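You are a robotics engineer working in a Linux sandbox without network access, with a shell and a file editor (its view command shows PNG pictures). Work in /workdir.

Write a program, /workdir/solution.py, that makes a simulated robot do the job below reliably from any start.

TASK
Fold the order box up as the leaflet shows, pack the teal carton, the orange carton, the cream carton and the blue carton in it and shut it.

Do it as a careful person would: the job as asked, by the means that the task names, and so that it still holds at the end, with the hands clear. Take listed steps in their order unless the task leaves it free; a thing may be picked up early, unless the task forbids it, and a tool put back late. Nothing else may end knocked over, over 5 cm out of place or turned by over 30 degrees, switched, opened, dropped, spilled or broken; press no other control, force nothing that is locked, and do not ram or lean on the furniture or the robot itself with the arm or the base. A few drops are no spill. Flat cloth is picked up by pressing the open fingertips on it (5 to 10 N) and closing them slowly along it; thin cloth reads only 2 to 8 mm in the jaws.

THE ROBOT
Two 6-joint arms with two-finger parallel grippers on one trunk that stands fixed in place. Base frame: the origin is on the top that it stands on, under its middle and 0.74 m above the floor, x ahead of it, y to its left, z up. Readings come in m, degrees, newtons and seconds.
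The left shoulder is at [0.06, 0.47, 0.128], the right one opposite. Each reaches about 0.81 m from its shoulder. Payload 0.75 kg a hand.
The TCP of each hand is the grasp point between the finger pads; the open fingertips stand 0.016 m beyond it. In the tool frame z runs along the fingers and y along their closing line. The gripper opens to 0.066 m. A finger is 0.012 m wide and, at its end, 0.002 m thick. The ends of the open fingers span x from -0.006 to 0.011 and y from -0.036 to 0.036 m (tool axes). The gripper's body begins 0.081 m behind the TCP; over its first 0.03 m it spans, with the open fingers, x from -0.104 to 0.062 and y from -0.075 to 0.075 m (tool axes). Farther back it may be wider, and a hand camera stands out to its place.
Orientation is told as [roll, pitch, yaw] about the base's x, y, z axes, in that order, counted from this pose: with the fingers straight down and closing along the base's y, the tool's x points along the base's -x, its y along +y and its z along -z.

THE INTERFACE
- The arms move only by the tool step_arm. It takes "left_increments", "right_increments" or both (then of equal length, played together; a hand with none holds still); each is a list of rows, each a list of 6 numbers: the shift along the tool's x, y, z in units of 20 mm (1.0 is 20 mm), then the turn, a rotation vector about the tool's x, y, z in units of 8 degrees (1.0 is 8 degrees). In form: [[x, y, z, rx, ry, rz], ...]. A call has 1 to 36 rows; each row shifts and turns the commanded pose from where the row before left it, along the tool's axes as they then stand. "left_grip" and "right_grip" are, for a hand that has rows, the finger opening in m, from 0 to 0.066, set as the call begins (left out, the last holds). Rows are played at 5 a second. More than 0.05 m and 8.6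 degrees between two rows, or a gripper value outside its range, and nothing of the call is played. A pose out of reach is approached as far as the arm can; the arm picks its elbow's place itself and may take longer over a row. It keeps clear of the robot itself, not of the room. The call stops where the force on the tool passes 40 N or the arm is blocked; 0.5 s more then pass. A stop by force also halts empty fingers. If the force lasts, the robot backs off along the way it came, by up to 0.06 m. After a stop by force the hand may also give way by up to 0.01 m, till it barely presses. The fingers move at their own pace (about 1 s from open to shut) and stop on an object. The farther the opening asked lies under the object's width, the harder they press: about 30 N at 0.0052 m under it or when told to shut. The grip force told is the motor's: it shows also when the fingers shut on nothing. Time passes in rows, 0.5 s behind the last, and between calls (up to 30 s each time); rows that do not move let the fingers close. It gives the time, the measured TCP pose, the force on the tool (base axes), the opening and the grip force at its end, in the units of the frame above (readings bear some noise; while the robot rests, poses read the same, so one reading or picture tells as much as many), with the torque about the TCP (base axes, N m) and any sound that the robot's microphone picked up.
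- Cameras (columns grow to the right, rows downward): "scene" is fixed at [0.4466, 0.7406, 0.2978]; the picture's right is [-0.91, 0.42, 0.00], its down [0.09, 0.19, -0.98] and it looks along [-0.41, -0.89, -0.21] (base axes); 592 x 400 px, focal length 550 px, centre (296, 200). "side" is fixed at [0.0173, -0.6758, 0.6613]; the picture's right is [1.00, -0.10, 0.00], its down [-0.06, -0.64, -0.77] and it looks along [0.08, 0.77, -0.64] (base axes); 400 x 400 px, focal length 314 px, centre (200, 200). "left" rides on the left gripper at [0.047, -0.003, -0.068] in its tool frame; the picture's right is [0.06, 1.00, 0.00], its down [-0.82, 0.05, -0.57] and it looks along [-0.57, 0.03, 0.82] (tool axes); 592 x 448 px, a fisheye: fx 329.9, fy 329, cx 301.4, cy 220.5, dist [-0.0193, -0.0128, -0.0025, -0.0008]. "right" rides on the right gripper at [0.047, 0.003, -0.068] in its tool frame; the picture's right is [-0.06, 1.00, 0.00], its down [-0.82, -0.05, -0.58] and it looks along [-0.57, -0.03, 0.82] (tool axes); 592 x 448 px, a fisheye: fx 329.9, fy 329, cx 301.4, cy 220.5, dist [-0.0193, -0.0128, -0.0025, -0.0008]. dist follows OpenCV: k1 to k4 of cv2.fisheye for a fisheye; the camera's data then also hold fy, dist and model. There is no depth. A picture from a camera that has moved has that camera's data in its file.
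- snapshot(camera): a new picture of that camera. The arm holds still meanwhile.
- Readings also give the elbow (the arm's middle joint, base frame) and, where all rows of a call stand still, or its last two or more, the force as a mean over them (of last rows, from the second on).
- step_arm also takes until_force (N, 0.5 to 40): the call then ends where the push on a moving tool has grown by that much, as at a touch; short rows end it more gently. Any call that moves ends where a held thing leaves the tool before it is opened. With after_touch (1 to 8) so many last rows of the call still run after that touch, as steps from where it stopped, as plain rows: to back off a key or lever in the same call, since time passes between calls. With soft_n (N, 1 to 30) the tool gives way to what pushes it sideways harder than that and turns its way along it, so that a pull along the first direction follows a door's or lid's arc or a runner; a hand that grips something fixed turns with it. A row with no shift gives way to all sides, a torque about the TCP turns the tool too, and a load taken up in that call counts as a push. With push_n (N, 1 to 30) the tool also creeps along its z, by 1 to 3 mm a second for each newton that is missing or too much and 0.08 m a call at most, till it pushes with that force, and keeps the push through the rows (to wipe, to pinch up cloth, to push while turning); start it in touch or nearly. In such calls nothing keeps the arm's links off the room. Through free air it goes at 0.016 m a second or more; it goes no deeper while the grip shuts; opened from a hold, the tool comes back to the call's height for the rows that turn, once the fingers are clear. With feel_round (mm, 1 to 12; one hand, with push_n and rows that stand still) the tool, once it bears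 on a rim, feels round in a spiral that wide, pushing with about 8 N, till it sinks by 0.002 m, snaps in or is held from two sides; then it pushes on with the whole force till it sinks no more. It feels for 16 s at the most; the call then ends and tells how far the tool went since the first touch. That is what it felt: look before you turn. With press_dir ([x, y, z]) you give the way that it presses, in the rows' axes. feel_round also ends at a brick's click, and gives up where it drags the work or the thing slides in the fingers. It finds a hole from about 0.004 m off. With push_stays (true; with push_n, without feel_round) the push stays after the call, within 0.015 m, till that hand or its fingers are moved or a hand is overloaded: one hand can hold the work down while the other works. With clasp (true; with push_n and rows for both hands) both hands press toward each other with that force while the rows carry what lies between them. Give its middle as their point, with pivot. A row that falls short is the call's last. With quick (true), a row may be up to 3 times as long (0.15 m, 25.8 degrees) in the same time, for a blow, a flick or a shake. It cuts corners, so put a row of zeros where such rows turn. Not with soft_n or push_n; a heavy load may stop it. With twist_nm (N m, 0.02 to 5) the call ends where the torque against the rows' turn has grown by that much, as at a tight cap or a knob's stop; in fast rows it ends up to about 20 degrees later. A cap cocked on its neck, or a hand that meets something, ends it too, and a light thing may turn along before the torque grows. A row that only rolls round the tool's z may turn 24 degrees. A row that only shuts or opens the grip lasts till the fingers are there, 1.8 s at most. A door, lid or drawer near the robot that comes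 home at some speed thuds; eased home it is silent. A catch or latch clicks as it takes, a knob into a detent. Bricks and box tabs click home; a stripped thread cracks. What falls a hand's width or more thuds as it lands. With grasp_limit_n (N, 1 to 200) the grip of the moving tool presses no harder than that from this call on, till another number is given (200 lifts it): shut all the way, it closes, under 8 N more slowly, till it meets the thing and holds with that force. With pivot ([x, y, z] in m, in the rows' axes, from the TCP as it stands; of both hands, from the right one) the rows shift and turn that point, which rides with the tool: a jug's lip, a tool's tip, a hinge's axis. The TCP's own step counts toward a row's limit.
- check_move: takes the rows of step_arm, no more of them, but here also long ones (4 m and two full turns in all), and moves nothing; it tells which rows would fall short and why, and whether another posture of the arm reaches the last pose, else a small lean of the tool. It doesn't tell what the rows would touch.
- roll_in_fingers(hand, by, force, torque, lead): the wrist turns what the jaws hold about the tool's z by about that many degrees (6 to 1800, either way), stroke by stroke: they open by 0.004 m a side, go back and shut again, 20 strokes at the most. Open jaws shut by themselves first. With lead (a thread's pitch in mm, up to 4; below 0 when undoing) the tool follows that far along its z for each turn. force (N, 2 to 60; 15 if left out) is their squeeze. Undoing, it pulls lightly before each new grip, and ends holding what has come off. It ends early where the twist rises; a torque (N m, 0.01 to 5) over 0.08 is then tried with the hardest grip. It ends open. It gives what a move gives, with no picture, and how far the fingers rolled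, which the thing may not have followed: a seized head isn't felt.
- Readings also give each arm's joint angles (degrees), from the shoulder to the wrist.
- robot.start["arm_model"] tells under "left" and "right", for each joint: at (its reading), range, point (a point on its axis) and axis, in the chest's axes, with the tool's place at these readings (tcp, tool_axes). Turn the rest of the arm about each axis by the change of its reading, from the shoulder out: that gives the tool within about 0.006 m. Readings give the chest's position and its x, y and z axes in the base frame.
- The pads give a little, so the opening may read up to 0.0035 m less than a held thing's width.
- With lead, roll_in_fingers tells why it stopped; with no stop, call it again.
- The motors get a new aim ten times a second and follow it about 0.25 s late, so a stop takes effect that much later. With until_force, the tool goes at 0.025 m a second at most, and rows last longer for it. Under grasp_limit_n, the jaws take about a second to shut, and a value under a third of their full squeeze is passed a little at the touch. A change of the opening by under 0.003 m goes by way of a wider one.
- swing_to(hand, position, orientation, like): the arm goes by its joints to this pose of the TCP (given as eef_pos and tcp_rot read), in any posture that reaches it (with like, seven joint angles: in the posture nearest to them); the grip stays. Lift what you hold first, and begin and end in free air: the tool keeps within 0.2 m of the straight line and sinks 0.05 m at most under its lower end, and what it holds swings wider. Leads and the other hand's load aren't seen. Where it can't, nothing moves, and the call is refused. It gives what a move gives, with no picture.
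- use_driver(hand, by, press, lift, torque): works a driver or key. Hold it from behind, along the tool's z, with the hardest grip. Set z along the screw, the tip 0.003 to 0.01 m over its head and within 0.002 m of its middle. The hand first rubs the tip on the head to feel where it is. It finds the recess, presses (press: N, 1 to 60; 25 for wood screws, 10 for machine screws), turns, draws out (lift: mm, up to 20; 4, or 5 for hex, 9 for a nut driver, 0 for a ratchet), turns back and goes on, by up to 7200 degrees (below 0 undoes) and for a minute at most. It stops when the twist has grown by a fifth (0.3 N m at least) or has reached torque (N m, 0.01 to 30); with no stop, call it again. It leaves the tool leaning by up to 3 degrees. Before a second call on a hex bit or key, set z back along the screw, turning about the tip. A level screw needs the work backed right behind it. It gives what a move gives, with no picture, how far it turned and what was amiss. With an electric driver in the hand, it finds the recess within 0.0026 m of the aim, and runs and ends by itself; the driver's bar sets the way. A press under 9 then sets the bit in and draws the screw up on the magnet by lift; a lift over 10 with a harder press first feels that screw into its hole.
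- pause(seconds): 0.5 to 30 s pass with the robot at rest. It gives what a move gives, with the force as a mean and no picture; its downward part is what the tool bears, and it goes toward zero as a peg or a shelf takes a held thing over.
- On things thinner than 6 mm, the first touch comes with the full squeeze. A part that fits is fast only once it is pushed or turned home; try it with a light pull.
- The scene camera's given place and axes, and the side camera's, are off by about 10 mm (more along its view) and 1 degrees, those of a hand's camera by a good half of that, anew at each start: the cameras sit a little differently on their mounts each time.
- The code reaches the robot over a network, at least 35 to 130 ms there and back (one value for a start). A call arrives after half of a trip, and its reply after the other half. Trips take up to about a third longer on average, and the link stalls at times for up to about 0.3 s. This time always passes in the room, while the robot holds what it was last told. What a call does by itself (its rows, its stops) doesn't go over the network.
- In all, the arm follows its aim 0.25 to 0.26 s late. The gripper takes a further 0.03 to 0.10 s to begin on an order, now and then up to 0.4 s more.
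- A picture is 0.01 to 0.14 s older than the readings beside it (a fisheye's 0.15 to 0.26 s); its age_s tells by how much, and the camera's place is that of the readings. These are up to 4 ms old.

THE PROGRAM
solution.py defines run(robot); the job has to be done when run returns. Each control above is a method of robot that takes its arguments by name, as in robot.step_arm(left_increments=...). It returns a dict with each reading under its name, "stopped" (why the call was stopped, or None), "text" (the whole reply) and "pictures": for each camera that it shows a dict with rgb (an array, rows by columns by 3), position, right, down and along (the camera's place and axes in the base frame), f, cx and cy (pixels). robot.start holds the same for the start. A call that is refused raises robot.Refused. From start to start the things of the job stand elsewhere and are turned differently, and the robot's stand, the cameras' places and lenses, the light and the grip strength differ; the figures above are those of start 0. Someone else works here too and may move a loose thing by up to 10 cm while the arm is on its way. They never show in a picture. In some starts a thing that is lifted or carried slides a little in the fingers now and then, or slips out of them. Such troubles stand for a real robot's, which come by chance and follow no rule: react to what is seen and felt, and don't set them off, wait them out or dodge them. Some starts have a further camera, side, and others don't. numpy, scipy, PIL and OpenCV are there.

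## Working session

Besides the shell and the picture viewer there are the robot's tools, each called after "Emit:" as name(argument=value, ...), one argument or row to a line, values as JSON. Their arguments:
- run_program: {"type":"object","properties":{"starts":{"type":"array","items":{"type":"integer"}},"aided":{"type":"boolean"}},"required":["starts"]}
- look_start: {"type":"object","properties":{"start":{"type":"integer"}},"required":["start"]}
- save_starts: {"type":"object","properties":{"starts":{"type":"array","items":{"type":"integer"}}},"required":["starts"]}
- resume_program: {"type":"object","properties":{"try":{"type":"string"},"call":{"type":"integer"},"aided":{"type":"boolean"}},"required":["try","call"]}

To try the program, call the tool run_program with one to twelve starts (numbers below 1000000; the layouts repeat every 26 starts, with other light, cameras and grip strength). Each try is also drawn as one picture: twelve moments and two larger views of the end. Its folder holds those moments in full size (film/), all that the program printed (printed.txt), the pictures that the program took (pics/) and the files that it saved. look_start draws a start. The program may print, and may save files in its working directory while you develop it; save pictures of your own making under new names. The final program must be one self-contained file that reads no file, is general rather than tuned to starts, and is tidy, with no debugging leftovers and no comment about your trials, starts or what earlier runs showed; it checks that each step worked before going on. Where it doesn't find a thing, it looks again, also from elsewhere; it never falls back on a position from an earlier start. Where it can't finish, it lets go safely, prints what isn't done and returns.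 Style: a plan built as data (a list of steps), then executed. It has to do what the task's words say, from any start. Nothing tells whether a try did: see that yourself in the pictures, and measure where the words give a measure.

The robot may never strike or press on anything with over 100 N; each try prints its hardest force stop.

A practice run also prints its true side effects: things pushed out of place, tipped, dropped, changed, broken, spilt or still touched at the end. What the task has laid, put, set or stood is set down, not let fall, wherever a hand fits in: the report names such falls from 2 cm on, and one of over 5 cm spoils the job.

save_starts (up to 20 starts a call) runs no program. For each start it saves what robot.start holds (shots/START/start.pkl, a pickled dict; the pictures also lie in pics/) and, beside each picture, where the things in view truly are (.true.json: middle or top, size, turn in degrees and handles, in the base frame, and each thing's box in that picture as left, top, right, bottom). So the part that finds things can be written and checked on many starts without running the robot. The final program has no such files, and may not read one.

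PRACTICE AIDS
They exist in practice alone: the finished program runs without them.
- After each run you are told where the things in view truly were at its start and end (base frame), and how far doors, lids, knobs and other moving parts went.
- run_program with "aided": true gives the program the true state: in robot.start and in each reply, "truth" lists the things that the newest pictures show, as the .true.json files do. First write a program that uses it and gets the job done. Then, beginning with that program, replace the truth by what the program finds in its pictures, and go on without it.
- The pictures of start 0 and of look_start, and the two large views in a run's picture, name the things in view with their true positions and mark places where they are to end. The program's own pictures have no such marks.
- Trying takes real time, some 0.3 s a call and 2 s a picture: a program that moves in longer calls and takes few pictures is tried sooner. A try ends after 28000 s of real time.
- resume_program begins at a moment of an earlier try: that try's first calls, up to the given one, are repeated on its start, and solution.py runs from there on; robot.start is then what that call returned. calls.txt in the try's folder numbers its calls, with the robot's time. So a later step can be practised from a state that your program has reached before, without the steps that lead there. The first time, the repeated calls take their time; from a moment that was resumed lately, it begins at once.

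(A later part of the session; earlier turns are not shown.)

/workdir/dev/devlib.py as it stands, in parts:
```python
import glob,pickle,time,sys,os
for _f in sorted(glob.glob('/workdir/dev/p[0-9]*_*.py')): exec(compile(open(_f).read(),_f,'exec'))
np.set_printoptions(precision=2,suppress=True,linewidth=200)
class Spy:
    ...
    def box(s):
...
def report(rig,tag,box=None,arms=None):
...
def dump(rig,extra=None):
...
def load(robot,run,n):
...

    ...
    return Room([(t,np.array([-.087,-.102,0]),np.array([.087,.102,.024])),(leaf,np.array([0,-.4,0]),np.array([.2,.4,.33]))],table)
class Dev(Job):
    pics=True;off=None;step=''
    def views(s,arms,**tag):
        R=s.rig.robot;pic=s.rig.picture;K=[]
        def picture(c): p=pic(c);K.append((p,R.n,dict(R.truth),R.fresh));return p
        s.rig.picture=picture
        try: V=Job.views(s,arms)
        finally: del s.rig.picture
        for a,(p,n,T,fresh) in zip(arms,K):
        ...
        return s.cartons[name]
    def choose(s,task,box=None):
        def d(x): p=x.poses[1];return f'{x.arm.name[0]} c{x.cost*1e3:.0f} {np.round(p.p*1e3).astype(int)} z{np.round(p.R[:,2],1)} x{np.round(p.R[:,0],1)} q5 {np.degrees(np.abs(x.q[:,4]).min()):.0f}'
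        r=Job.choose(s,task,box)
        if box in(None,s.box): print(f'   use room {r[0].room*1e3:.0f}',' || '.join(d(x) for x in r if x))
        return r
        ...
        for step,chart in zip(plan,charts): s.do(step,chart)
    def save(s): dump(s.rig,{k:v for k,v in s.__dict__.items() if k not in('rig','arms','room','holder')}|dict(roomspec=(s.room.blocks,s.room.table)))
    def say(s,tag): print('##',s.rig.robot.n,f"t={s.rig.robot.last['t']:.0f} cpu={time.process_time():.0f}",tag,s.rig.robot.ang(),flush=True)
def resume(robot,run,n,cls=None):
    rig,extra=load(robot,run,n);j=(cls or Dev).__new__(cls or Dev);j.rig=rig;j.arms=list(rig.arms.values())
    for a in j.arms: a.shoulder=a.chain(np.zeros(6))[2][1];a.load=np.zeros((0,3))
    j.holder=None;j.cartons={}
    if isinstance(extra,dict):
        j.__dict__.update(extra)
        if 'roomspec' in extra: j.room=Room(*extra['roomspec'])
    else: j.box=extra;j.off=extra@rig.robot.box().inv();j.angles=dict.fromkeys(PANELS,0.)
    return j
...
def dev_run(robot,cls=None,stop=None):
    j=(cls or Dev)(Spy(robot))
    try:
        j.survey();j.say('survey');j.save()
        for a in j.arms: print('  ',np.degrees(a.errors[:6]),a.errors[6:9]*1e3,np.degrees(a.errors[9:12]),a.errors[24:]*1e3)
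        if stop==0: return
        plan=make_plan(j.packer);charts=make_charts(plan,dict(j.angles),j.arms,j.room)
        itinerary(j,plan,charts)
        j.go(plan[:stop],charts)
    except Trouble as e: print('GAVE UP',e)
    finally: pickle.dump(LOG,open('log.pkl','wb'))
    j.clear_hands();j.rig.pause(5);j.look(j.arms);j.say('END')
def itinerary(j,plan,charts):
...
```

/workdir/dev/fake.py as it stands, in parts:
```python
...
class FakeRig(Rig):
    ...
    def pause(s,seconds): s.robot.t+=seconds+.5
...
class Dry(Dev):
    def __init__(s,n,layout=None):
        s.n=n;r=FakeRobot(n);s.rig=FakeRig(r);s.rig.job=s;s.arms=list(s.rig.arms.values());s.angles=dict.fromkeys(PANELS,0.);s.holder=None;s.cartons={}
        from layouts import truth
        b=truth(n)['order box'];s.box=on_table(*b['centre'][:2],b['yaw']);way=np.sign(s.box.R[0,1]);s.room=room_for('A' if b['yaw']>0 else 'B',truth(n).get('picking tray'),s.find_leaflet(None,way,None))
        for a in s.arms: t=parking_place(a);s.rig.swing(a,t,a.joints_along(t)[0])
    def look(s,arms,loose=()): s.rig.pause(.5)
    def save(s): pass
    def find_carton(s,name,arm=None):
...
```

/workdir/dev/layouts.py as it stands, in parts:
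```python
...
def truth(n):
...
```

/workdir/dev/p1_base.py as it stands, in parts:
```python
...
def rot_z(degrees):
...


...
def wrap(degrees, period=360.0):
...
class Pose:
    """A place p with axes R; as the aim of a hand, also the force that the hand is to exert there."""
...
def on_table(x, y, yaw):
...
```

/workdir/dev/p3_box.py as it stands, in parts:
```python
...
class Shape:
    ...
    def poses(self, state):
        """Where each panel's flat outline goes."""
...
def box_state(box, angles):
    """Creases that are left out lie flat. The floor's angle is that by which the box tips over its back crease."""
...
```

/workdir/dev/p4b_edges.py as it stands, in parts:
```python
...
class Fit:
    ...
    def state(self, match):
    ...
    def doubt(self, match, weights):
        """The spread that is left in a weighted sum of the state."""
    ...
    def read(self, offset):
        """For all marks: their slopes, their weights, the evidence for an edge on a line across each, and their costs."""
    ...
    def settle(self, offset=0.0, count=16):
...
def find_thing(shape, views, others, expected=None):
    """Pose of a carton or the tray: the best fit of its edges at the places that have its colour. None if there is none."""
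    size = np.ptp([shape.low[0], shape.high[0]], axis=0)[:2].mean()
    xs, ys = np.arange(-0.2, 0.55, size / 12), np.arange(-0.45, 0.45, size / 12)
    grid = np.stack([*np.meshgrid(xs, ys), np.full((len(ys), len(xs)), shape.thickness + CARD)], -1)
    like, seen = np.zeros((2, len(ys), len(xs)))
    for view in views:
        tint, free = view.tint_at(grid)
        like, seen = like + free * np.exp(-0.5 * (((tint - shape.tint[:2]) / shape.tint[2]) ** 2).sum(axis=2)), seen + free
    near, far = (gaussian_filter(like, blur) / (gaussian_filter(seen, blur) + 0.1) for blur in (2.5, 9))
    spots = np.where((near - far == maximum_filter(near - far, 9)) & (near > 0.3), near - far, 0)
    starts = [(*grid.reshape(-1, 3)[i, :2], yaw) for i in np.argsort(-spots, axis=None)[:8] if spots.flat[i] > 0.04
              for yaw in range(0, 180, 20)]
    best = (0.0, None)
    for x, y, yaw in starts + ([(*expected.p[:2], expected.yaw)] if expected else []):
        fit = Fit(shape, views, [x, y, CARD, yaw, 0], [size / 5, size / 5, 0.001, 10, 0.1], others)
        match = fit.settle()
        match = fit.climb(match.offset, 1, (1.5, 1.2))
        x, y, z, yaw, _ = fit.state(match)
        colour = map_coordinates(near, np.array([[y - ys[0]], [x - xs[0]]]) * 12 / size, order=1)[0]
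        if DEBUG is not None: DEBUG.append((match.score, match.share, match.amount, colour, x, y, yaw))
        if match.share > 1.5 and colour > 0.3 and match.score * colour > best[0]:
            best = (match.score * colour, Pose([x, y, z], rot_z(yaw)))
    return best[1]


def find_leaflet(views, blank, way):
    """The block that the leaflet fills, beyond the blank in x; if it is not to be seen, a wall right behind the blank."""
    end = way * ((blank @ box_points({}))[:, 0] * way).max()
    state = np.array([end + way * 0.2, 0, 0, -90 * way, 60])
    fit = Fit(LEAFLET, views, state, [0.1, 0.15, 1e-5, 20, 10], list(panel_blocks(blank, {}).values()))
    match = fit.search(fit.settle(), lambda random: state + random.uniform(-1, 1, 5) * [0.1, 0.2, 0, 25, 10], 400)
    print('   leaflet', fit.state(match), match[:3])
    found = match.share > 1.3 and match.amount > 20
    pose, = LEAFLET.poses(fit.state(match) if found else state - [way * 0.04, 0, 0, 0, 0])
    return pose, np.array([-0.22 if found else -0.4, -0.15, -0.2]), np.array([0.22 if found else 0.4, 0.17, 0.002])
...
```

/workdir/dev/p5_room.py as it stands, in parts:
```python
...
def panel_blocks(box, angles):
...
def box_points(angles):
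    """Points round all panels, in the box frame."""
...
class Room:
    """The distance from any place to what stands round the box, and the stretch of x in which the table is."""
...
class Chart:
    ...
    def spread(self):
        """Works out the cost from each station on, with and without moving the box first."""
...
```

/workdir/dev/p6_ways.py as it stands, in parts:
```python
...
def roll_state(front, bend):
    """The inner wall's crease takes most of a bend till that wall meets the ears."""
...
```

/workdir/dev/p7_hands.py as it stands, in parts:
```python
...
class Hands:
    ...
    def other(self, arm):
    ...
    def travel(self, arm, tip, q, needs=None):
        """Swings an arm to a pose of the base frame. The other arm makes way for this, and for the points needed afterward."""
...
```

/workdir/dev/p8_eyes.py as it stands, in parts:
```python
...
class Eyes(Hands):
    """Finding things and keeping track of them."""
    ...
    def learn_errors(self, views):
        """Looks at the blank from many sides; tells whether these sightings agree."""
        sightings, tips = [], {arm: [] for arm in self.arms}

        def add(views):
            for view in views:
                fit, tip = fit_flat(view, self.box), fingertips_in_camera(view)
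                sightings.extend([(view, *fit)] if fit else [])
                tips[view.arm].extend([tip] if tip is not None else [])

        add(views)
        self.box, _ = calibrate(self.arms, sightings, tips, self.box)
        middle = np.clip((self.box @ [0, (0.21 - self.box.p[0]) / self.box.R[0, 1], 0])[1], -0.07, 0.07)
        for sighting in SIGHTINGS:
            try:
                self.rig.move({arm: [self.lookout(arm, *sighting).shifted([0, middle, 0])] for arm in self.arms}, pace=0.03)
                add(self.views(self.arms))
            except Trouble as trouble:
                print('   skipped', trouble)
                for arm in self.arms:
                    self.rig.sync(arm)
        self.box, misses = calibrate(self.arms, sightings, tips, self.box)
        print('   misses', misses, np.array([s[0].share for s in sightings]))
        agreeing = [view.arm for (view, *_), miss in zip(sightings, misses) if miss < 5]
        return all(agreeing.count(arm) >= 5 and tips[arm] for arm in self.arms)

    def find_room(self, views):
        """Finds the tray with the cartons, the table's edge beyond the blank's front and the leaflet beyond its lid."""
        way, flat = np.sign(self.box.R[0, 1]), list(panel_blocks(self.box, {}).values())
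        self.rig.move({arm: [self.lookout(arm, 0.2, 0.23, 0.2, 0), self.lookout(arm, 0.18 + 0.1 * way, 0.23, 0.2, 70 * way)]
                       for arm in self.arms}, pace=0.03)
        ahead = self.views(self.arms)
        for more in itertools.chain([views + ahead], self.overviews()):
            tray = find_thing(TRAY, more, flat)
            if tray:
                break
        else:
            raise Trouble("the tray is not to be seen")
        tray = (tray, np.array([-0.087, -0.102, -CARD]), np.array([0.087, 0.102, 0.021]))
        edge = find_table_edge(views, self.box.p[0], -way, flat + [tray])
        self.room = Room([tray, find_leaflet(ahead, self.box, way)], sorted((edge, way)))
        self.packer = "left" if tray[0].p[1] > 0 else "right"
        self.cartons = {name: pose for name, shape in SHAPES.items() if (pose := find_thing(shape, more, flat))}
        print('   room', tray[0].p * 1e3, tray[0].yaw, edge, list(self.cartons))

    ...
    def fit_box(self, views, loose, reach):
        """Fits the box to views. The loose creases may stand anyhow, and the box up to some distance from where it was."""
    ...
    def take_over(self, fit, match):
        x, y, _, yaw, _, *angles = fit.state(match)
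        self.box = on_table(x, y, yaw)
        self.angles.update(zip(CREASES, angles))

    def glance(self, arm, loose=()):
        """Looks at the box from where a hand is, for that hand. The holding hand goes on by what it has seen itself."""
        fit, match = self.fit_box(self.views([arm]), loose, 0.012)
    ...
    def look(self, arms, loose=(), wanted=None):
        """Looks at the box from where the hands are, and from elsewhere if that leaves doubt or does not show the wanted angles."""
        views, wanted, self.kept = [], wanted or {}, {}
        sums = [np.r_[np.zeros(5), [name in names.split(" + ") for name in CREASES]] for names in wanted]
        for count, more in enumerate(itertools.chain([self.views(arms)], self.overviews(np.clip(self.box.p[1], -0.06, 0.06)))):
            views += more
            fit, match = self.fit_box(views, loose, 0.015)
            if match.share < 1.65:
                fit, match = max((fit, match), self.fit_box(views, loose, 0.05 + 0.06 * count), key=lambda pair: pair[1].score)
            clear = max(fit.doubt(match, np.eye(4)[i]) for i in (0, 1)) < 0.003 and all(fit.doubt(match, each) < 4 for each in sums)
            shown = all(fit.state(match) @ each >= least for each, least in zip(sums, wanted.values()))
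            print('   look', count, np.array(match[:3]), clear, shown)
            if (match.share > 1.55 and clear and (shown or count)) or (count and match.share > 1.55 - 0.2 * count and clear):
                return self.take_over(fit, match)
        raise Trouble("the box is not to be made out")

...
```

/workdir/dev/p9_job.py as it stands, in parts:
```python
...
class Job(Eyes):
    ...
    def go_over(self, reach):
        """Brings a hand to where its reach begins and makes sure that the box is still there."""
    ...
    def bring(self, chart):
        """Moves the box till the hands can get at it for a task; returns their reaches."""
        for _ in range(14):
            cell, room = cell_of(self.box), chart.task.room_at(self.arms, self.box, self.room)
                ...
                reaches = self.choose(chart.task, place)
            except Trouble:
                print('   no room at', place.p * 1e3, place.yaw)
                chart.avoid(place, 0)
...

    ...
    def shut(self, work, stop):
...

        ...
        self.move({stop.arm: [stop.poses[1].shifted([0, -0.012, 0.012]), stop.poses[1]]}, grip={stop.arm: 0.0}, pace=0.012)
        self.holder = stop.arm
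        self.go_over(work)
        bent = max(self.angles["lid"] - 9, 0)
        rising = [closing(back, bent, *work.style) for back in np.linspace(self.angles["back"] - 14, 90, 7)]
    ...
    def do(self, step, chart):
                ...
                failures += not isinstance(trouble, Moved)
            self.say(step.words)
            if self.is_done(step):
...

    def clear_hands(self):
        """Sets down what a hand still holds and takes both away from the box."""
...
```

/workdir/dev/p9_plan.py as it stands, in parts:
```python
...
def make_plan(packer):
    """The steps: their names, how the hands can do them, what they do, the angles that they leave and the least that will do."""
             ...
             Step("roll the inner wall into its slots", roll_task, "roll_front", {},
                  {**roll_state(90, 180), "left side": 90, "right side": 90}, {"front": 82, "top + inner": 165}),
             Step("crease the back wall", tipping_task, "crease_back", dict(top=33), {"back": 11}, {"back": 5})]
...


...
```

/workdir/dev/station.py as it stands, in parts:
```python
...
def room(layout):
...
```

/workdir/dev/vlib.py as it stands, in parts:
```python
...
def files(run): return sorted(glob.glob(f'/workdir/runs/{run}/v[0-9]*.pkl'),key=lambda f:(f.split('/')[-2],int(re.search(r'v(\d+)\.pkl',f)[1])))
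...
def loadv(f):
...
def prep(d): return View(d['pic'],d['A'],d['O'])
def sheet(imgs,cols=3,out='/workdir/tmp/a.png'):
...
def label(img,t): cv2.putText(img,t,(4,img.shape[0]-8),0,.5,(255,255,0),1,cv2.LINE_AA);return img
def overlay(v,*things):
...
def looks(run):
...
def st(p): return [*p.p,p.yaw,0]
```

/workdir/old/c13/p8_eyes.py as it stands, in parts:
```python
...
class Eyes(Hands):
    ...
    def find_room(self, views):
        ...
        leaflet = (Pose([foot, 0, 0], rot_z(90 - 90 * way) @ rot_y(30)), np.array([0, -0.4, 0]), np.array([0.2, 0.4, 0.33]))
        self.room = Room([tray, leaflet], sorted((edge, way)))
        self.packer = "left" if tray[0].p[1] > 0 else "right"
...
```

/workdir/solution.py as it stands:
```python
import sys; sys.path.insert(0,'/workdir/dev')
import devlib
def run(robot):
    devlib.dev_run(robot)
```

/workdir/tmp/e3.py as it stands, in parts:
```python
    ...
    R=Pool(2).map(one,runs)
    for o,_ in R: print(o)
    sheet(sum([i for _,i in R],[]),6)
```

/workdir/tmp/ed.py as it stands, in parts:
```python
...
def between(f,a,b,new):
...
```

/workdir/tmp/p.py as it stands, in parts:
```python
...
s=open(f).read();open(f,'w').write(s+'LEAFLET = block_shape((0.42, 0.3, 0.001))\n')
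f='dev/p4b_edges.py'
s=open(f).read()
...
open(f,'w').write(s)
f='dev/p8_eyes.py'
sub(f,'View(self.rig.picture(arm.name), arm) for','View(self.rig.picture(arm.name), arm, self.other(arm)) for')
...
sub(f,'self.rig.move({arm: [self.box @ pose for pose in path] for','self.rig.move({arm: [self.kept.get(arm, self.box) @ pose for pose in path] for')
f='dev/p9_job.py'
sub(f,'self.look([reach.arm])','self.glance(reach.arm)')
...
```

```bash
cd /workdir; cat > tmp/edit1.py <<'EOF'
import sys;sys.path.insert(0,'tmp');from ed import *
between('dev/devlib.py','class Dev(Job):','    def choose(s,task',r'''def true_angles(R):
    o={}
    for n,t in R.truth.items():
        k={'front wall':'front','wall top':'top','inner wall':'inner','back wall':'back','lid flap':'flap'}.get(n,n.replace('lid ',''))
        if k in PANELS and 'now' in t and n in R.fresh: o[k]=t['now']
    return o
class Dev(Job):
    pics=True;off=None;step='';tag={}
    def views(s,arms):
        R=s.rig.robot;pic=s.rig.picture;K=[]
        def picture(c): p=pic(c);K.append((p,R.n,dict(R.truth),R.fresh));return p
        s.rig.picture=picture
        try: V=Job.views(s,arms)
        finally: del s.rig.picture
        for a,(p,n,T,fresh) in zip(arms,K):
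            pickle.dump(dict(pic=p,arm=dict(a.__dict__),other=dict(s.other(a).__dict__),box=s.box,angles=dict(s.angles),cartons=dict(s.cartons),truth=T,fresh=fresh,off=s.off,step=s.step,group=K[0][1],**s.tag),open(f'v{n}.pkl','wb'))
        if len(K)>1: R.fresh=K[0][3]|K[1][3]
        return V
    def take_over(s,fit,match):
        Job.take_over(s,fit,match);R=s.rig.robot
        if not R.truth or not s.off: return
        e=(s.off@R.box()).inv()@s.box;T=true_angles(R)
        print(f"   see{R.n} {s.tag.get('kind')} sh{match.share:.2f} am{match.amount:.0f} e({e.p[0]*1e3:.1f},{e.p[1]*1e3:.1f},{e.yaw:.1f})",*(f'{k}:{s.angles[k]:.0f}/{t:.0f}' for k,t in T.items() if abs(s.angles[k]-t)>(2.5 if k in s.tag.get('loose',()) else 6)))
    def glance(s,arm,loose=()):
        s.tag=dict(kind='glance',loose=list(loose));Job.glance(s,arm,loose)
    def look(s,arms,loose=(),wanted=None):
        s.tag=dict(kind='look',loose=list(loose),wanted=wanted,call=s.rig.robot.n);Job.look(s,arms,loose,wanted)
    def find_room(s,views):
        R=s.rig.robot;T=R.truth;s.tag={}
        if T: s.off=s.box@R.box().inv();print('   off',s.off.p*1e3,s.off.yaw)
        Job.find_room(s,views)
        if T: print('   tray e',((s.off@on_table(*T['picking tray']['centre'][:2],T['picking tray']['yaw'])).inv()@s.room.tray).p*1e3)
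    def do(s,step,chart):
        s.step=step.words
        try: Job.do(s,step,chart)
        finally: s.save()
    def find_carton(s,name,arm=None):
        s.tag=dict(kind='carton',carton=name,expected=s.cartons.get(name));p=Job.find_carton(s,name,arm);t=s.rig.robot.truth.get(name+' carton')
        if t:
            e=(s.off@Pose(np.subtract(t['centre'],[0,0,CARTONS[name][2]/2]),rot_z(t['yaw']))).inv()@p
            print('   carton',name,t['centre'],t['yaw'],t['tilt'],'e',e.p*1e3,round(wrap(e.yaw,180)),'in box',s.box.inv()@p.p*1e3,round(wrap(p.yaw-s.box.yaw)))
        return p
''')
sub('dev/devlib.py',"j.holder=None;j.cartons={}\n","j.holder=None;j.cartons={};j.kept={}\n")
sub('dev/devlib.py',"if k not in('rig','arms','room','holder')","if k not in('rig','arms','room','holder','kept')")
sub('dev/devlib.py',"j.clear_hands();j.rig.pause(5);j.look(j.arms);j.say('END')","j.clear_hands();j.rig.pause(5);j.views(j.arms);j.say('END')")
sub('dev/fake.py',"s.holder=None;s.cartons={}\n","s.holder=None;s.cartons={};s.kept={}\n")
sub('dev/fake.py',"s.find_leaflet(None,way,None))","way*(((s.box@box_points({}))[:,0]*way).max()+.02))")
sub('dev/fake.py',"    def look(s,arms,loose=()): s.rig.pause(.5)\n","    def look(s,arms,loose=(),wanted=None): s.rig.pause(.5)\n    def glance(s,arm,loose=()): s.rig.pause(.5)\n")
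sub('dev/p8_eyes.py','''        ahead = self.views(self.arms)
''','''        ahead = self.views(self.arms)
        leaflet = find_leaflet(ahead, self.box, way)
        self.room = Room([leaflet], (-1, 1))
''')
sub('dev/p8_eyes.py',"Room([tray, find_leaflet(ahead, self.box, way)], sorted","Room([tray, leaflet], sorted")
sub('dev/p4b_edges.py',"match.amount > 20","match.amount > 12")
EOF
python3 tmp/edit1.py; cat > tmp/e4.py <<'EOF'
import sys;sys.path.insert(0,'dev')
from vlib import *
import devlib
for run in sys.argv[1:]:
    D=[loadv(f) for f in files(run)[:22]];L=next(d for d in D if d['step']);S=[d for d in D if not d['step']]
    S=[S[0],S[1],S[-2],S[-1]];V=[]
    for d in S:
        v=prep(d);d['A'].errors=(L['A'] if L['A'].name==d['A'].name else L['O']).errors;V.append(v)
    flat=list(panel_blocks(L['box'],{}).values())
    devlib.DEBUG=G=[];p=find_thing(TRAY,V,flat);G=np.array(G)
    print(run,L['ttray'].p,L['ttray'].yaw);print(G[np.argsort(-G[:,0]*G[:,3])[:8]])
EOF
OMP_NUM_THREADS=1 python3 tmp/e4.py 056_start3 057_start7; ls runs | tail -30
```

```text
056_start3 [ 0.13 -0.25  0.  ] -89.57792487580925
[[ 40.31   1.95  44.82   0.54   0.13  -0.25  90.54]
 [ 39.98   1.97  44.52   0.55   0.13  -0.25  89.17]
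 [ 36.95   1.91  41.44   0.53   0.14  -0.27  -0.6 ]
 [ 34.82   1.91  41.1    0.53   0.14  -0.27 179.04]
 [  6.36   1.2   45.33   0.52   0.15  -0.26   4.32]
 [  3.33   1.29  13.08   0.5    0.08  -0.44   1.75]
 [  2.4    1.2   15.57   0.54   0.09  -0.43 165.54]
 [  2.02   1.2   12.91   0.5    0.08  -0.45  96.12]]
057_start7 [ 0.11 -0.25  0.  ] -97.0154147534454
[[ 41.43   2.1   39.83   0.46   0.11  -0.25  83.12]
 [ 33.61   1.96  37.05   0.44   0.13  -0.27  -6.53]
 [ 19.45   1.53  40.67   0.46   0.12  -0.25  86.93]
 [ 13.33   1.42  38.24   0.43   0.13  -0.27 173.51]
 [  4.57   1.18  38.01   0.44   0.13  -0.26   3.81]
 [  3.08   1.27  13.15   0.37   0.08  -0.43  85.56]
 [  3.31   1.31  14.18   0.31   0.05  -0.45 112.54]
 [  2.55   1.24  11.8    0.35   0.07  -0.44   2.15]]
047_start3
047_start4
047_start6
048_start24
049_start24
050_start24
051_start24
052_start24
053_start24
054_start1
054_start13
054_start18
054_start2
054_start4
054_start6
055_start13
056_start0
056_start1
056_start18
056_start2
056_start3
056_start4
056_start6
056_start7
057_start0
057_start1
057_start2
057_start4
057_start6
057_start7
```

```bash
cd /workdir; cat > tmp/e5.py <<'EOF'
import sys;sys.path.insert(0,'dev')
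from vlib import *
import devlib
from multiprocessing import Pool
PLAN={s.words:s for s in make_plan('left')}
def one(G):
    d=G[0];j=Eyes.__new__(Eyes);j.box=d['box'];j.angles=dict(d['angles']);j.cartons=dict(d['cartons']);V=[prep(x) for x in G]
    loose=d['loose'];t0=time.time();st=PLAN.get(d['step'])
    wanted=st.least if st and len(G)==2 and set(loose)==set(st.result) else {}
    fit,m=j.fit_box(V,loose,.015);wide=m.share<1.65
    if wide: fit,m=max((fit,m),j.fit_box(V,loose,.05),key=lambda p:p[1].score)
    sums=[np.r_[np.zeros(5),[n in names.split(' + ') for n in CREASES]] for names in wanted]
    x=fit.state(m);T=G[-1];tx=box_state(T['tbox'],T['tang']);e=T['tbox'].inv()@on_table(x[0],x[1],x[3])
    dp=max(fit.doubt(m,np.eye(4)[i]) for i in (0,1))
    return dict(f=d['f'],step=d['step'],n=len(G),sh=m.share,am=m.amount,wide=wide,e=np.linalg.norm(e.p)*1e3,ey=e.yaw,dp=dp*1e3,t=time.time()-t0,prior=np.linalg.norm((T['tbox'].inv()@d['box']).p)*1e3,
        w=[(k,round(x@s),round(tx@s),round(fit.doubt(m,s),1),l) for (k,l),s in zip(wanted.items(),sums)])
if __name__=='__main__':
    L=[G for a in sys.argv[1:] for G in looks(a) if 'carton' not in G[0] and G[0]['step']]
    R=Pool(2).map(one,L,4);pickle.dump(R,open('tmp/e5.pkl','wb'))
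    print(len(R),'median e',np.median([r['e'] for r in R]),'t',np.mean([r['t'] for r in R]),max(r['t'] for r in R))
    for r in R:
        bad=r['sh']<1.55 or r['dp']>3 or r['e']>5 and 'start4' not in r['f'] or any(d>4 or (a>=l)!=(b>=l) or abs(a-b)>8 for k,a,b,d,l in r['w'])
        if bad: print(r['f'],r['step'][:22],r['n'],f"sh{r['sh']:.2f} am{r['am']:.0f} e{r['e']:.1f},{r['ey']:.1f} dp{r['dp']:.1f} pr{r['prior']:.0f}",r['w'])
EOF
time OMP_NUM_THREADS=1 python3 tmp/e5.py '057_*' '056_*' 2>&1 | cut -c1-200 | tail -70
```

```text
1050 median e 1.1597564763631008 t 0.39584753967466807 6.328094482421875
057_start0/v339 fold the left wing up 1 sh2.46 am21 e5.9,-0.5 dp1.5 pr0 []
057_start0/v490 shut the lid 1 sh1.53 am18 e1.5,-0.2 dp1.4 pr0 []
057_start1/v253 roll the inner wall in 2 sh2.20 am58 e1.3,-0.5 dp1.0 pr1 [('front', 89, 89, np.float64(0.8), 82), ('top + inner', 189, 179, np.float64(0.7), 165)]
057_start1/v490 shut the lid 1 sh1.46 am22 e1.5,-0.2 dp1.4 pr0 []
057_start2/v238 roll the inner wall in 2 sh1.77 am74 e0.2,-0.9 dp0.9 pr2 [('front', 89, 89, np.float64(0.4), 82), ('top + inner', 168, 179, np.float64(0.6), 165)]
057_start2/v436 shut the lid 1 sh1.42 am25 e2.4,-0.5 dp1.4 pr0 []
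057_start4/v585 shut the lid 1 sh1.04 am20 e3.4,0.0 dp1.4 pr0 []
057_start6/v200 bend the front wall up 2 sh1.97 am71 e1.1,-0.2 dp0.9 pr4 [('front', 9, 31, np.float64(2.9), 15), ('top + inner', 83, 56, np.float64(2.9), 45)]
057_start6/v296 roll the inner wall in 2 sh2.31 am71 e1.0,0.4 dp0.8 pr1 [('front', 92, 89, np.float64(0.3), 82), ('top + inner', 191, 179, np.float64(0.4), 165)]
057_start6/v493 shut the lid 1 sh1.23 am14 e3.6,0.1 dp1.9 pr0 []
057_start7/v249 crease the back wall 2 sh1.43 am80 e1.3,0.5 dp0.8 pr0 [('back', 0, 0, np.float64(1.1), 5)]
057_start7/v276 crease the back wall 1 sh1.32 am38 e1.3,0.6 dp1.3 pr0 []
056_start0/v273 roll the inner wall in 2 sh1.37 am104 e0.5,-1.4 dp0.9 pr62 [('front', 21, 42, np.float64(0.7), 82), ('top + inner', 186, 48, np.float64(0.5), 165)]
056_start0/v318 roll the inner wall in 1 sh0.54 am37 e73.7,-48.7 dp1.2 pr91 []
056_start0/v433 fold the left wing up 1 sh2.42 am21 e6.2,-1.4 dp1.5 pr1 []
056_start0/v570 shut the lid 1 sh2.32 am39 e5.4,-0.5 dp1.3 pr0 []
056_start0/v600 shut the lid 1 sh2.29 am38 e5.3,-0.2 dp1.3 pr0 []
056_start0/v611 shut the lid 2 sh2.02 am57 e5.2,-0.3 dp1.1 pr16 [('back', 59, 60, np.float64(0.9), 80), ('back + lid', 122, 122, np.float64(0.3), 175)]
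056_start0/v649 shut the lid 1 sh1.58 am48 e7.5,-1.0 dp1.2 pr32 []
056_start0/v670 shut the lid 1 sh1.69 am26 e12.2,-0.3 dp1.3 pr12 []
056_start0/v694 shut the lid 1 sh0.41 am38 e8.3,17.0 dp1.2 pr5 []
056_start0/v738 shut the lid 2 sh1.35 am7 e8.3,-0.0 dp1.9 pr0 []
056_start1/v292 roll the inner wall in 2 sh2.25 am61 e1.9,0.1 dp0.9 pr1 [('front', 88, 89, np.float64(0.6), 82), ('top + inner', 190, 179, np.float64(0.6), 165)]
056_start1/v498 shut the lid 1 sh1.35 am19 e1.4,0.4 dp1.4 pr0 []
056_start1/v570 shut the lid 1 sh1.84 am47 e10.6,-0.1 dp1.2 pr35 []
056_start1/v581 shut the lid 1 sh2.04 am48 e8.4,-0.3 dp1.4 pr19 []
056_start1/v618 shut the lid 1 sh1.47 am22 e1.5,0.5 dp1.3 pr9 []
056_start1/v624 shut the lid 1 sh0.49 am8 e29.9,-1.6 dp3.4 pr24 []
056_start1/v631 shut the lid 1 sh0.85 am17 e11.3,5.9 dp1.5 pr11 []
056_start1/v637 shut the lid 2 sh1.71 am47 e0.3,-0.7 dp1.1 pr0 [('back', 33, 52, np.float64(1.0), 80), ('back + lid', 76, 92, np.float64(0.6), 175)]
056_start18/v328 bend the front wall up 2 sh1.95 am90 e0.7,-0.4 dp0.8 pr4 [('front', 23, 31, np.float64(1.4), 15), ('top + inner', 68, 56, np.float64(1.4), 45)]
056_start18/v368 roll the inner wall in 2 sh2.06 am67 e5.0,-0.5 dp0.9 pr17 [('front', 56, 43, np.float64(1.0), 82), ('top + inner', 35, 52, np.float64(1.0), 165)]
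056_start18/v437 roll the inner wall in 1 sh2.12 am38 e6.1,0.1 dp1.6 pr0 []
056_start18/v457 roll the inner wall in 2 sh1.66 am74 e12.8,0.4 dp1.0 pr21 [('front', 68, 47, np.float64(1.3), 82), ('top + inner', 31, 45, np.float64(1.3), 165)]
056_start18/v463 roll the inner wall in 1 sh1.35 am33 e3.0,1.8 dp1.2 pr0 []
056_start18/v489 roll the inner wall in 1 sh2.22 am33 e6.9,0.3 dp1.5 pr0 []
056_start2/v235 roll the inner wall in 2 sh2.07 am90 e1.1,-0.1 dp0.8 pr3 [('front', 8, 39, np.float64(1.8), 82), ('top + inner', 105, 73, np.float64(1.8), 165)]
056_start2/v361 roll the inner wall in 2 sh1.85 am57 e1.8,-0.4 dp0.8 pr1 [('front', 89, 89, np.float64(0.4), 82), ('top + inner', 178, 179, np.float64(16.0), 165)]
056_start2/v554 shut the lid 1 sh1.31 am24 e1.7,-0.3 dp1.4 pr0 []
056_start2/v576 shut the lid 2 sh1.81 am85 e0.9,-0.1 dp1.0 pr6 [('back', 94, 52, np.float64(0.4), 80), ('back + lid', 179, 103, np.float64(0.3), 175)]
056_start2/v606 shut the lid 2 sh1.85 am70 e6.6,-0.5 dp1.0 pr32 [('back', 70, 67, np.float64(1.1), 80), ('back + lid', 121, 124, np.float64(0.6), 175)]
056_start2/v627 shut the lid 1 sh0.70 am19 e4.9,-0.2 dp1.7 pr0 []
056_start2/v642 shut the lid 2 sh0.68 am45 e98.7,3.4 dp1.3 pr85 [('back', 10, 51, np.float64(7.1), 80), ('back + lid', 96, 100, np.float64(5.9), 175)]
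056_start3/v238 roll the inner wall in 2 sh1.80 am91 e0.5,-0.1 dp0.9 pr13 [('front', 33, 48, np.float64(1.0), 82), ('top + inner', 58, 45, np.float64(1.2), 165)]
056_start3/v373 roll the inner wall in 2 sh1.71 am83 e0.8,-0.1 dp0.9 pr1 [('front', 89, 89, np.float64(0.4), 82), ('top + inner', 200, 179, np.float64(1.3), 165)]
056_start3/v578 shut the lid 1 sh1.31 am23 e1.0,-0.4 dp1.4 pr0 []
056_start6/v200 bend the front wall up 2 sh1.91 am74 e1.4,0.6 dp0.9 pr4 [('front', 16, 31, np.float64(2.2), 15), ('top + inner', 76, 56, np.float64(2.2), 45)]
056_start6/v265 roll the inner wall in 2 sh2.06 am64 e1.1,-0.4 dp0.9 pr0 [('front', 88, 89, np.float64(0.5), 82), ('top + inner', 174, 179, np.float64(7.0), 165)]
056_start6/v454 shut the lid 1 sh1.26 am21 e0.5,0.4 dp1.5 pr0 []
056_start6/v474 shut the lid 2 sh1.44 am68 e2.4,0.4 dp1.2 pr7 [('back', 54, 52, np.float64(1.0), 80), ('back + lid', 104, 105, np.float64(0.5), 175)]
056_start6/v482 shut the lid 1 sh1.21 am14 e1.2,0.3 dp2.1 pr0 []
056_start6/v498 shut the lid 2 sh0.60 am38 e98.4,1.3 dp2.2 pr84 [('back', 71, 52, np.float64(1.7), 80), ('back + lid', 170, 104, np.float64(0.3), 175)]
056_start6/v522 shut the lid 1 sh1.25 am14 e1.6,0.0 dp1.9 pr0 []
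056_start6/v537 shut the lid 2 sh0.41 am40 e81.9,1.6 dp1.6 pr80 [('back', 102, 54, np.float64(1.0), 80), ('back + lid', 172, 107, np.float64(0.4), 175)]
056_start6/v544 shut the lid 2 sh2.24 am38 e1.7,-0.1 dp1.4 pr0 [('back', 66, 54, np.float64(2.7), 80), ('back + lid', 112, 107, np.float64(2.7), 175)]
056_start7/v628 shut the lid 1 sh1.20 am17 e1.8,0.5 dp2.1 pr0 []
056_start7/v658 shut the lid 1 sh1.22 am19 e1.2,0.2 dp1.5 pr0 []
056_start7/v668 shut the lid 2 sh2.07 am52 e2.2,-0.1 dp1.0 pr29 [('back', 54, 64, np.float64(1.4), 80), ('back + lid', 102, 115, np.float64(0.4), 175)]
056_start7/v691 shut the lid 2 sh1.84 am56 e2.9,-0.1 dp1.0 pr55 [('back', 51, 66, np.float64(0.9), 80), ('back + lid', 102, 116, np.float64(0.4), 175)]
056_start7/v702 shut the lid 1 sh0.82 am33 e61.4,-3.3 dp1.2 pr62 []
056_start7/v711 shut the lid 2 sh1.85 am54 e2.8,-0.0 dp1.0 pr0 [('back', 58, 66, np.float64(1.2), 80), ('back + lid', 102, 111, np.float64(0.6), 175)]
056_start7/v780 shut the lid 1 sh1.20 am17 e1.6,0.3 dp1.7 pr0 []
real	3m57.819s
user	7m39.640s
sys	0m5.215s
```

```bash
cd /workdir; cat > tmp/s5.py <<'EOF'
import sys;sys.path.insert(0,'dev')
from vlib import *
def group(name):
    run,v=name.split('/');d=loadv(f'/workdir/runs/{name}.pkl');n=int(v[1:])
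    G=[loadv(f) for f in (f'/workdir/runs/{run}/v{k}.pkl' for k in range(n-1,n+2)) if os.path.exists(f)]
    return [g for g in G if g['group']==d['group']]
if __name__=='__main__':
  ims=[]
  for name in sys.argv[1:]:
    G=group(name);d=G[0];j=Eyes.__new__(Eyes);j.box=d['box'];j.angles=dict(d['angles']);j.cartons=dict(d['cartons']);V=[prep(x) for x in G]
    fit,m=j.fit_box(V,d['loose'],.015);x=fit.state(m);T=G[-1];tx=box_state(T['tbox'],T['tang'])
    mt=fit.settle(np.pad((tx-fit.mean[:len(tx)])/fit.spread[:len(tx)],(0,6*len(V))),1)
    print(name,np.array(m[:3]),'truth',np.array(mt[:3]),dict(zip(CREASES,zip(x[5:].round().tolist(),tx[5:].round().tolist()))))
    for v in V: ims.append(label(overlay(v,(BOX,x,(255,0,0)),(BOX,tx,(0,200,0))),name))
  sheet(ims,2)
EOF
OMP_NUM_THREADS=1 python3 tmp/s5.py 056_start2/v576 057_start6/v200 | cut -c1-500
```

```text
056_start2/v576 [66.18  1.81 85.2 ] truth [76.85  2.18 72.67] {'front': (88.0, 90.0), 'top': (82.0, 81.0), 'inner': (98.0, 98.0), 'back': (94.0, 52.0), 'lid': (84.0, 51.0), 'flap': (88.0, 49.0), 'right side': (90.0, 90.0), 'left side': (90.0, 90.0), 'right front ear': (90.0, 90.0), 'left front ear': (90.0, 90.0), 'right back ear': (88.0, 92.0), 'left back ear': (86.0, 88.0), 'right wing': (98.0, 98.0), 'left wing': (95.0, 95.0)}
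057_start6/v200 [65.92  1.97 71.28] truth [66.09  1.96 71.6 ] {'front': (9.0, 31.0), 'top': (22.0, 2.0), 'inner': (61.0, 55.0), 'back': (0.0, 0.0), 'lid': (0.0, 0.0), 'flap': (0.0, 0.0), 'right side': (89.0, 90.0), 'left side': (89.0, 88.0), 'right front ear': (87.0, 87.0), 'left front ear': (88.0, 88.0), 'right back ear': (86.0, 86.0), 'left back ear': (86.0, 86.0), 'right wing': (0.0, 0.0), 'left wing': (0.0, 0.0)}
```

View /workdir/tmp/a.png

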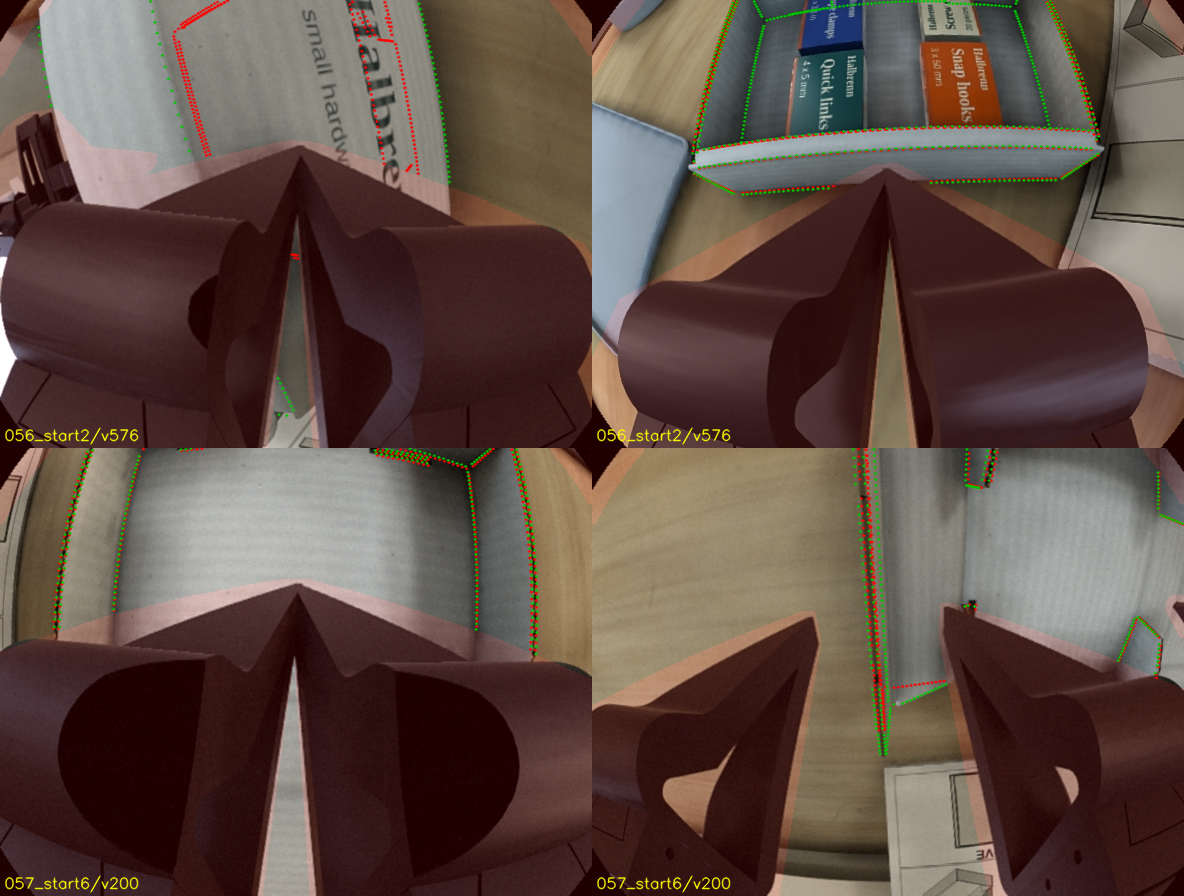

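```bash
cd /workdir; OMP_NUM_THREADS=1 python3 tmp/s5.py 057_start4/v585 057_start6/v493 056_start7/v628 057_start2/v436 | cut -c1-100
```

```text
057_start4/v585 [-1.68  1.   19.18] truth [-1.34  1.02 19.51] {'front': (90.0, 90.0), 'top': (78.0, 
057_start6/v493 [ 2.31  1.23 13.98] truth [ 2.22  1.22 13.81] {'front': (90.0, 90.0), 'top': (80.0, 
056_start7/v628 [ 2.55  1.18 16.81] truth [ 2.34  1.16 16.84] {'front': (89.0, 89.0), 'top': (84.0, 
057_start2/v436 [ 9.24  1.42 24.59] truth [ 8.98  1.41 24.6 ] {'front': (90.0, 90.0), 'top': (80.0, 
```

View /workdir/tmp/a.png

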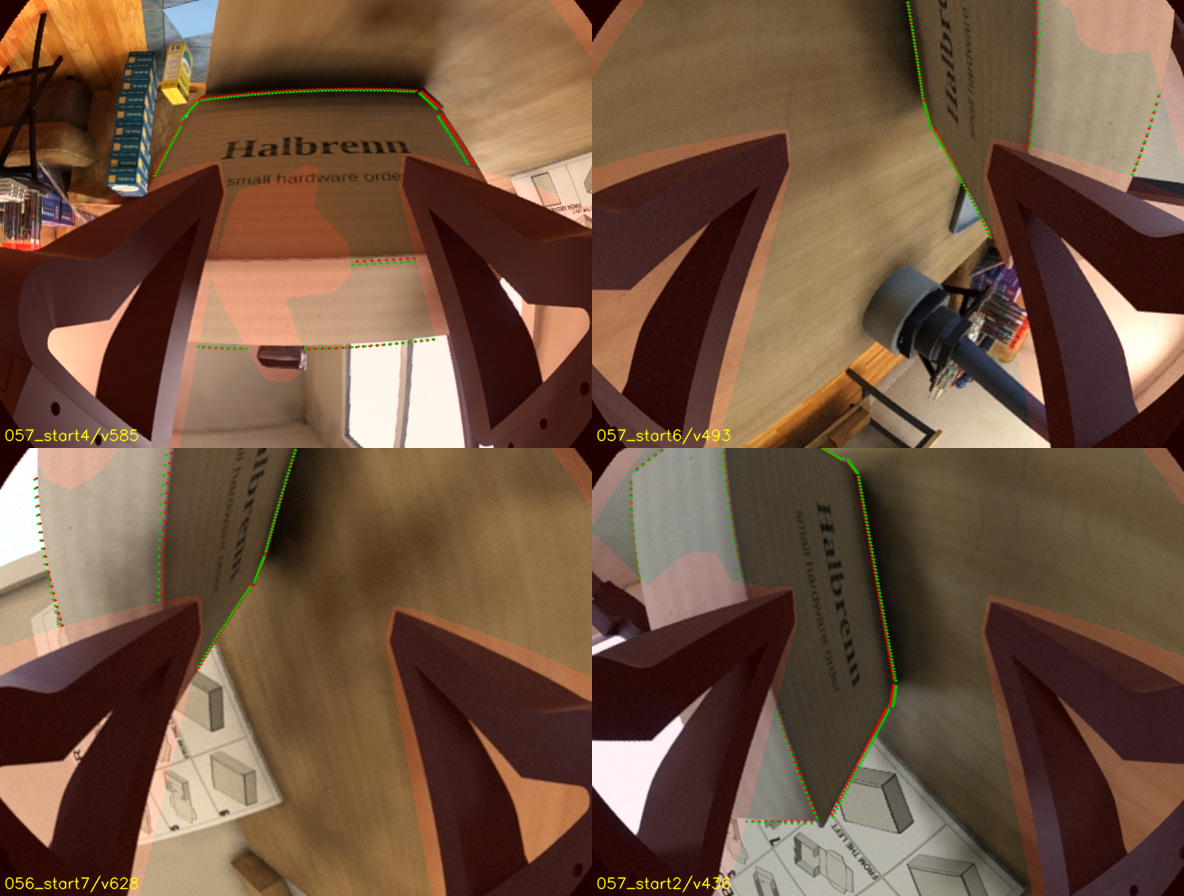

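```bash
cd /workdir; python3 - <<'EOF'
import pickle,numpy as np,collections
R=pickle.load(open('tmp/e5.pkl','rb'))
by=collections.defaultdict(list)
for r in R:
    if r['w']: by[r['step']].append(r['sh'])
for k,v in by.items(): print(k,len(v),np.percentile(v,[0,25,50,75]).round(2))
print(np.percentile([r['sh'] for r in R if not r['w']],[1,5,10,25,50]))
EOF
cat > tmp/edit2.py <<'EOF'
import sys;sys.path.insert(0,'tmp');from ed import *
sub('dev/p9_job.py','''        self.holder = stop.arm
        self.go_over(work)
        bent =''','''        self.holder = stop.arm
        self.travel(arm, self.box @ work.poses[0], work.q[0], np.vstack(work.points))
        bent =''')
sub('dev/p8_eyes.py','''        self.angles.update(zip(CREASES, angles))
''','''        self.angles.update(zip(CREASES, angles))
        if self.angles["front"] > 80 and self.angles["top"] + self.angles["inner"] > 150:
            self.angles.update(roll_state(90, 180))
''')
sub('dev/p8_eyes.py','''            if (match.share > 1.55 and clear and (shown or count)) or (count and match.share > 1.55 - 0.2 * count and clear):
''','''            if clear and (shown or count) and match.share > (1.9 if wanted else 1.7) - 0.22 * count:
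''')
sub('dev/p9_plan.py','{"front": 82, "top + inner": 165}','{"front": 80, "top + inner": 150}')
EOF
python3 tmp/edit2.py; grep -n "def roll_state" -A8 dev/p6_ways.py; OMP_NUM_THREADS=1 timeout 500 python3 dev/fake.py 0 go 2>&1 | grep -v "^   use\|^   over\|^   shift" | cut -c1-200 | tail -32
```

```text
fold the left side up 17 [1.83 2.06 2.11 2.2 ]
fold the right side up 16 [2.09 2.2  2.25 2.33]
turn the right front ear in 14 [1.87 1.96 1.99 2.04]
turn the right back ear in 14 [1.87 1.95 1.97 2.08]
turn the left back ear in 14 [1.94 1.98 2.04 2.07]
turn the left front ear in 14 [1.81 1.89 1.95 2.  ]
bend the front wall up 14 [1.85 1.92 1.96 1.99]
roll the inner wall into its slots 37 [1.37 1.85 1.99 2.14]
crease the back wall 16 [1.43 1.88 2.   2.07]
fold the flap up 13 [1.95 2.05 2.15 2.26]
fold the left wing up 13 [1.86 2.09 2.14 2.16]
fold the right wing up 13 [1.9  1.93 1.99 2.03]
raise the lid 11 [1.83 1.94 1.96 2.02]
shut the lid 34 [0.41 1.81 1.99 2.16]
[1.2006775  1.67029384 1.77324166 1.9511517  2.08459008]
146:def roll_state(front, bend):
147-    """The inner wall's crease takes most of a bend till that wall meets the ears."""
148-    top = np.interp(bend, [0, 50, 145, 180], [0, 12, 20, 90])
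149-    return {"front": front, "top": top, "inner": bend - top}
150-
151-
152-def inner_wall_fork(spin, front, bend):
153-    pose = astride("inner", (0, -0.136), 90, spin, roll_state(front, bend))
154-    return pose.shifted(0.004 * pose.R[:, 0])
   ->(20,0,-150)n13 toll1/1 rl:16 ptc:20 poc:20 pcc:20 pbc:20 sl:20
## 26 fold the left side up t=70 cpu=70
## 41 fold the right side up t=116 cpu=70
## 50 turn the right front ear in t=142 cpu=71
## 60 turn the right back ear in t=171 cpu=72
## 76 turn the left back ear in t=213 cpu=74
## 86 turn the left front ear in t=243 cpu=75
## 112 bend the front wall up t=307 cpu=77
## 146 roll the inner wall into its slots t=367 cpu=81
## 165 crease the back wall t=417 cpu=82
## 181 fold the flap up t=451 cpu=84
## 196 fold the left wing up t=488 cpu=85
## 212 fold the right wing up t=525 cpu=86
## 231 raise the lid t=579 cpu=87
  ?? gaps 234 {'left0@[0.21 0.16 0.02]': 0}
  ?? gaps 235 {'left0@[0.2  0.15 0.02]': 0}
  ?? gaps 236 {'left0@[0.2  0.15 0.02]': 0}
## 240 pack the teal carton t=594 cpu=87
  ?? gaps 243 {'left0@[0.21 0.23 0.02]': 0}
  ?? gaps 244 {'left0@[0.19 0.23 0.02]': 0}
  ?? gaps 245 {'left0@[0.19 0.23 0.02]': 0}
## 249 pack the orange carton t=609 cpu=87
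  ?? gaps 253 {'left0@[0.12 0.15 0.02]': 0}
  ?? gaps 254 {'left0@[0.11 0.15 0.02]': 0}
  ?? gaps 255 {'left0@[0.11 0.15 0.02]': 0}
## 259 pack the cream carton t=626 cpu=88
  ?? gaps 262 {'left0@[0.11 0.23 0.02]': 0}
  ?? gaps 263 {'left0@[0.1  0.23 0.02]': 0}
  ?? gaps 264 {'left0@[0.1  0.23 0.02]': 0}
## 268 pack the blue carton t=642 cpu=88
## 286 shut the lid t=679 cpu=88
rss 281
```

```bash
cd /workdir; cp solution.py dev/dev_solution.py; cat > dev/build.py <<'EOF'
import glob,re,ast,sys
text=''.join(open(f).read().rstrip('\n')+'\n' for f in sorted(glob.glob('/workdir/dev/p[0-9]*_*.py')))
out=[]
for l in text.split('\n'):
    s=l.strip()
    if s.startswith(('report(',"print('   ","print(f'   ",'self.say(','o += ','o = f','print(o)','DEBUG','if DEBUG')) or s.endswith('#dev'): continue
    out.append(re.sub(r'; o \+= .*','',l))
text='\n'.join(out)
text=re.sub(r'\n+# -----','\n\n\n# -----',text)
text=re.sub(r'except Trouble as trouble:\n((?:(?!.*trouble).*\n){3})',r'except Trouble:\n\1',text)
head=open('/workdir/dev/head.txt').read()
text=head+text
ast.parse(text)
open(sys.argv[1] if len(sys.argv)>1 else '/workdir/final.py','w').write(text);print(len(text.split('\n')),'lines')
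EOF
cat > dev/head.txt <<'EOF'
"""Folds the order box up, packs the four cartons in it and shuts it.

The hand cameras find the box and the cartons by their edges. The plan (make_plan) is a list of steps; for each, the box is moved
to where both hands have room, the step is done, and the cameras check its result before the next one begins.
"""
EOF
python3 dev/build.py; grep -n "trouble" final.py | head -20
```

```text
2199 lines
2126:            except Trouble as trouble:
2127:                print(f"{step.words}: {trouble}")
2129:                failures += not isinstance(trouble, Moved)
2196:    except Trouble as trouble:
2197:        print(f"Stopped: {trouble}. Not done: {', '.join(step.words for step in plan) if plan else 'the whole job'}.")
```

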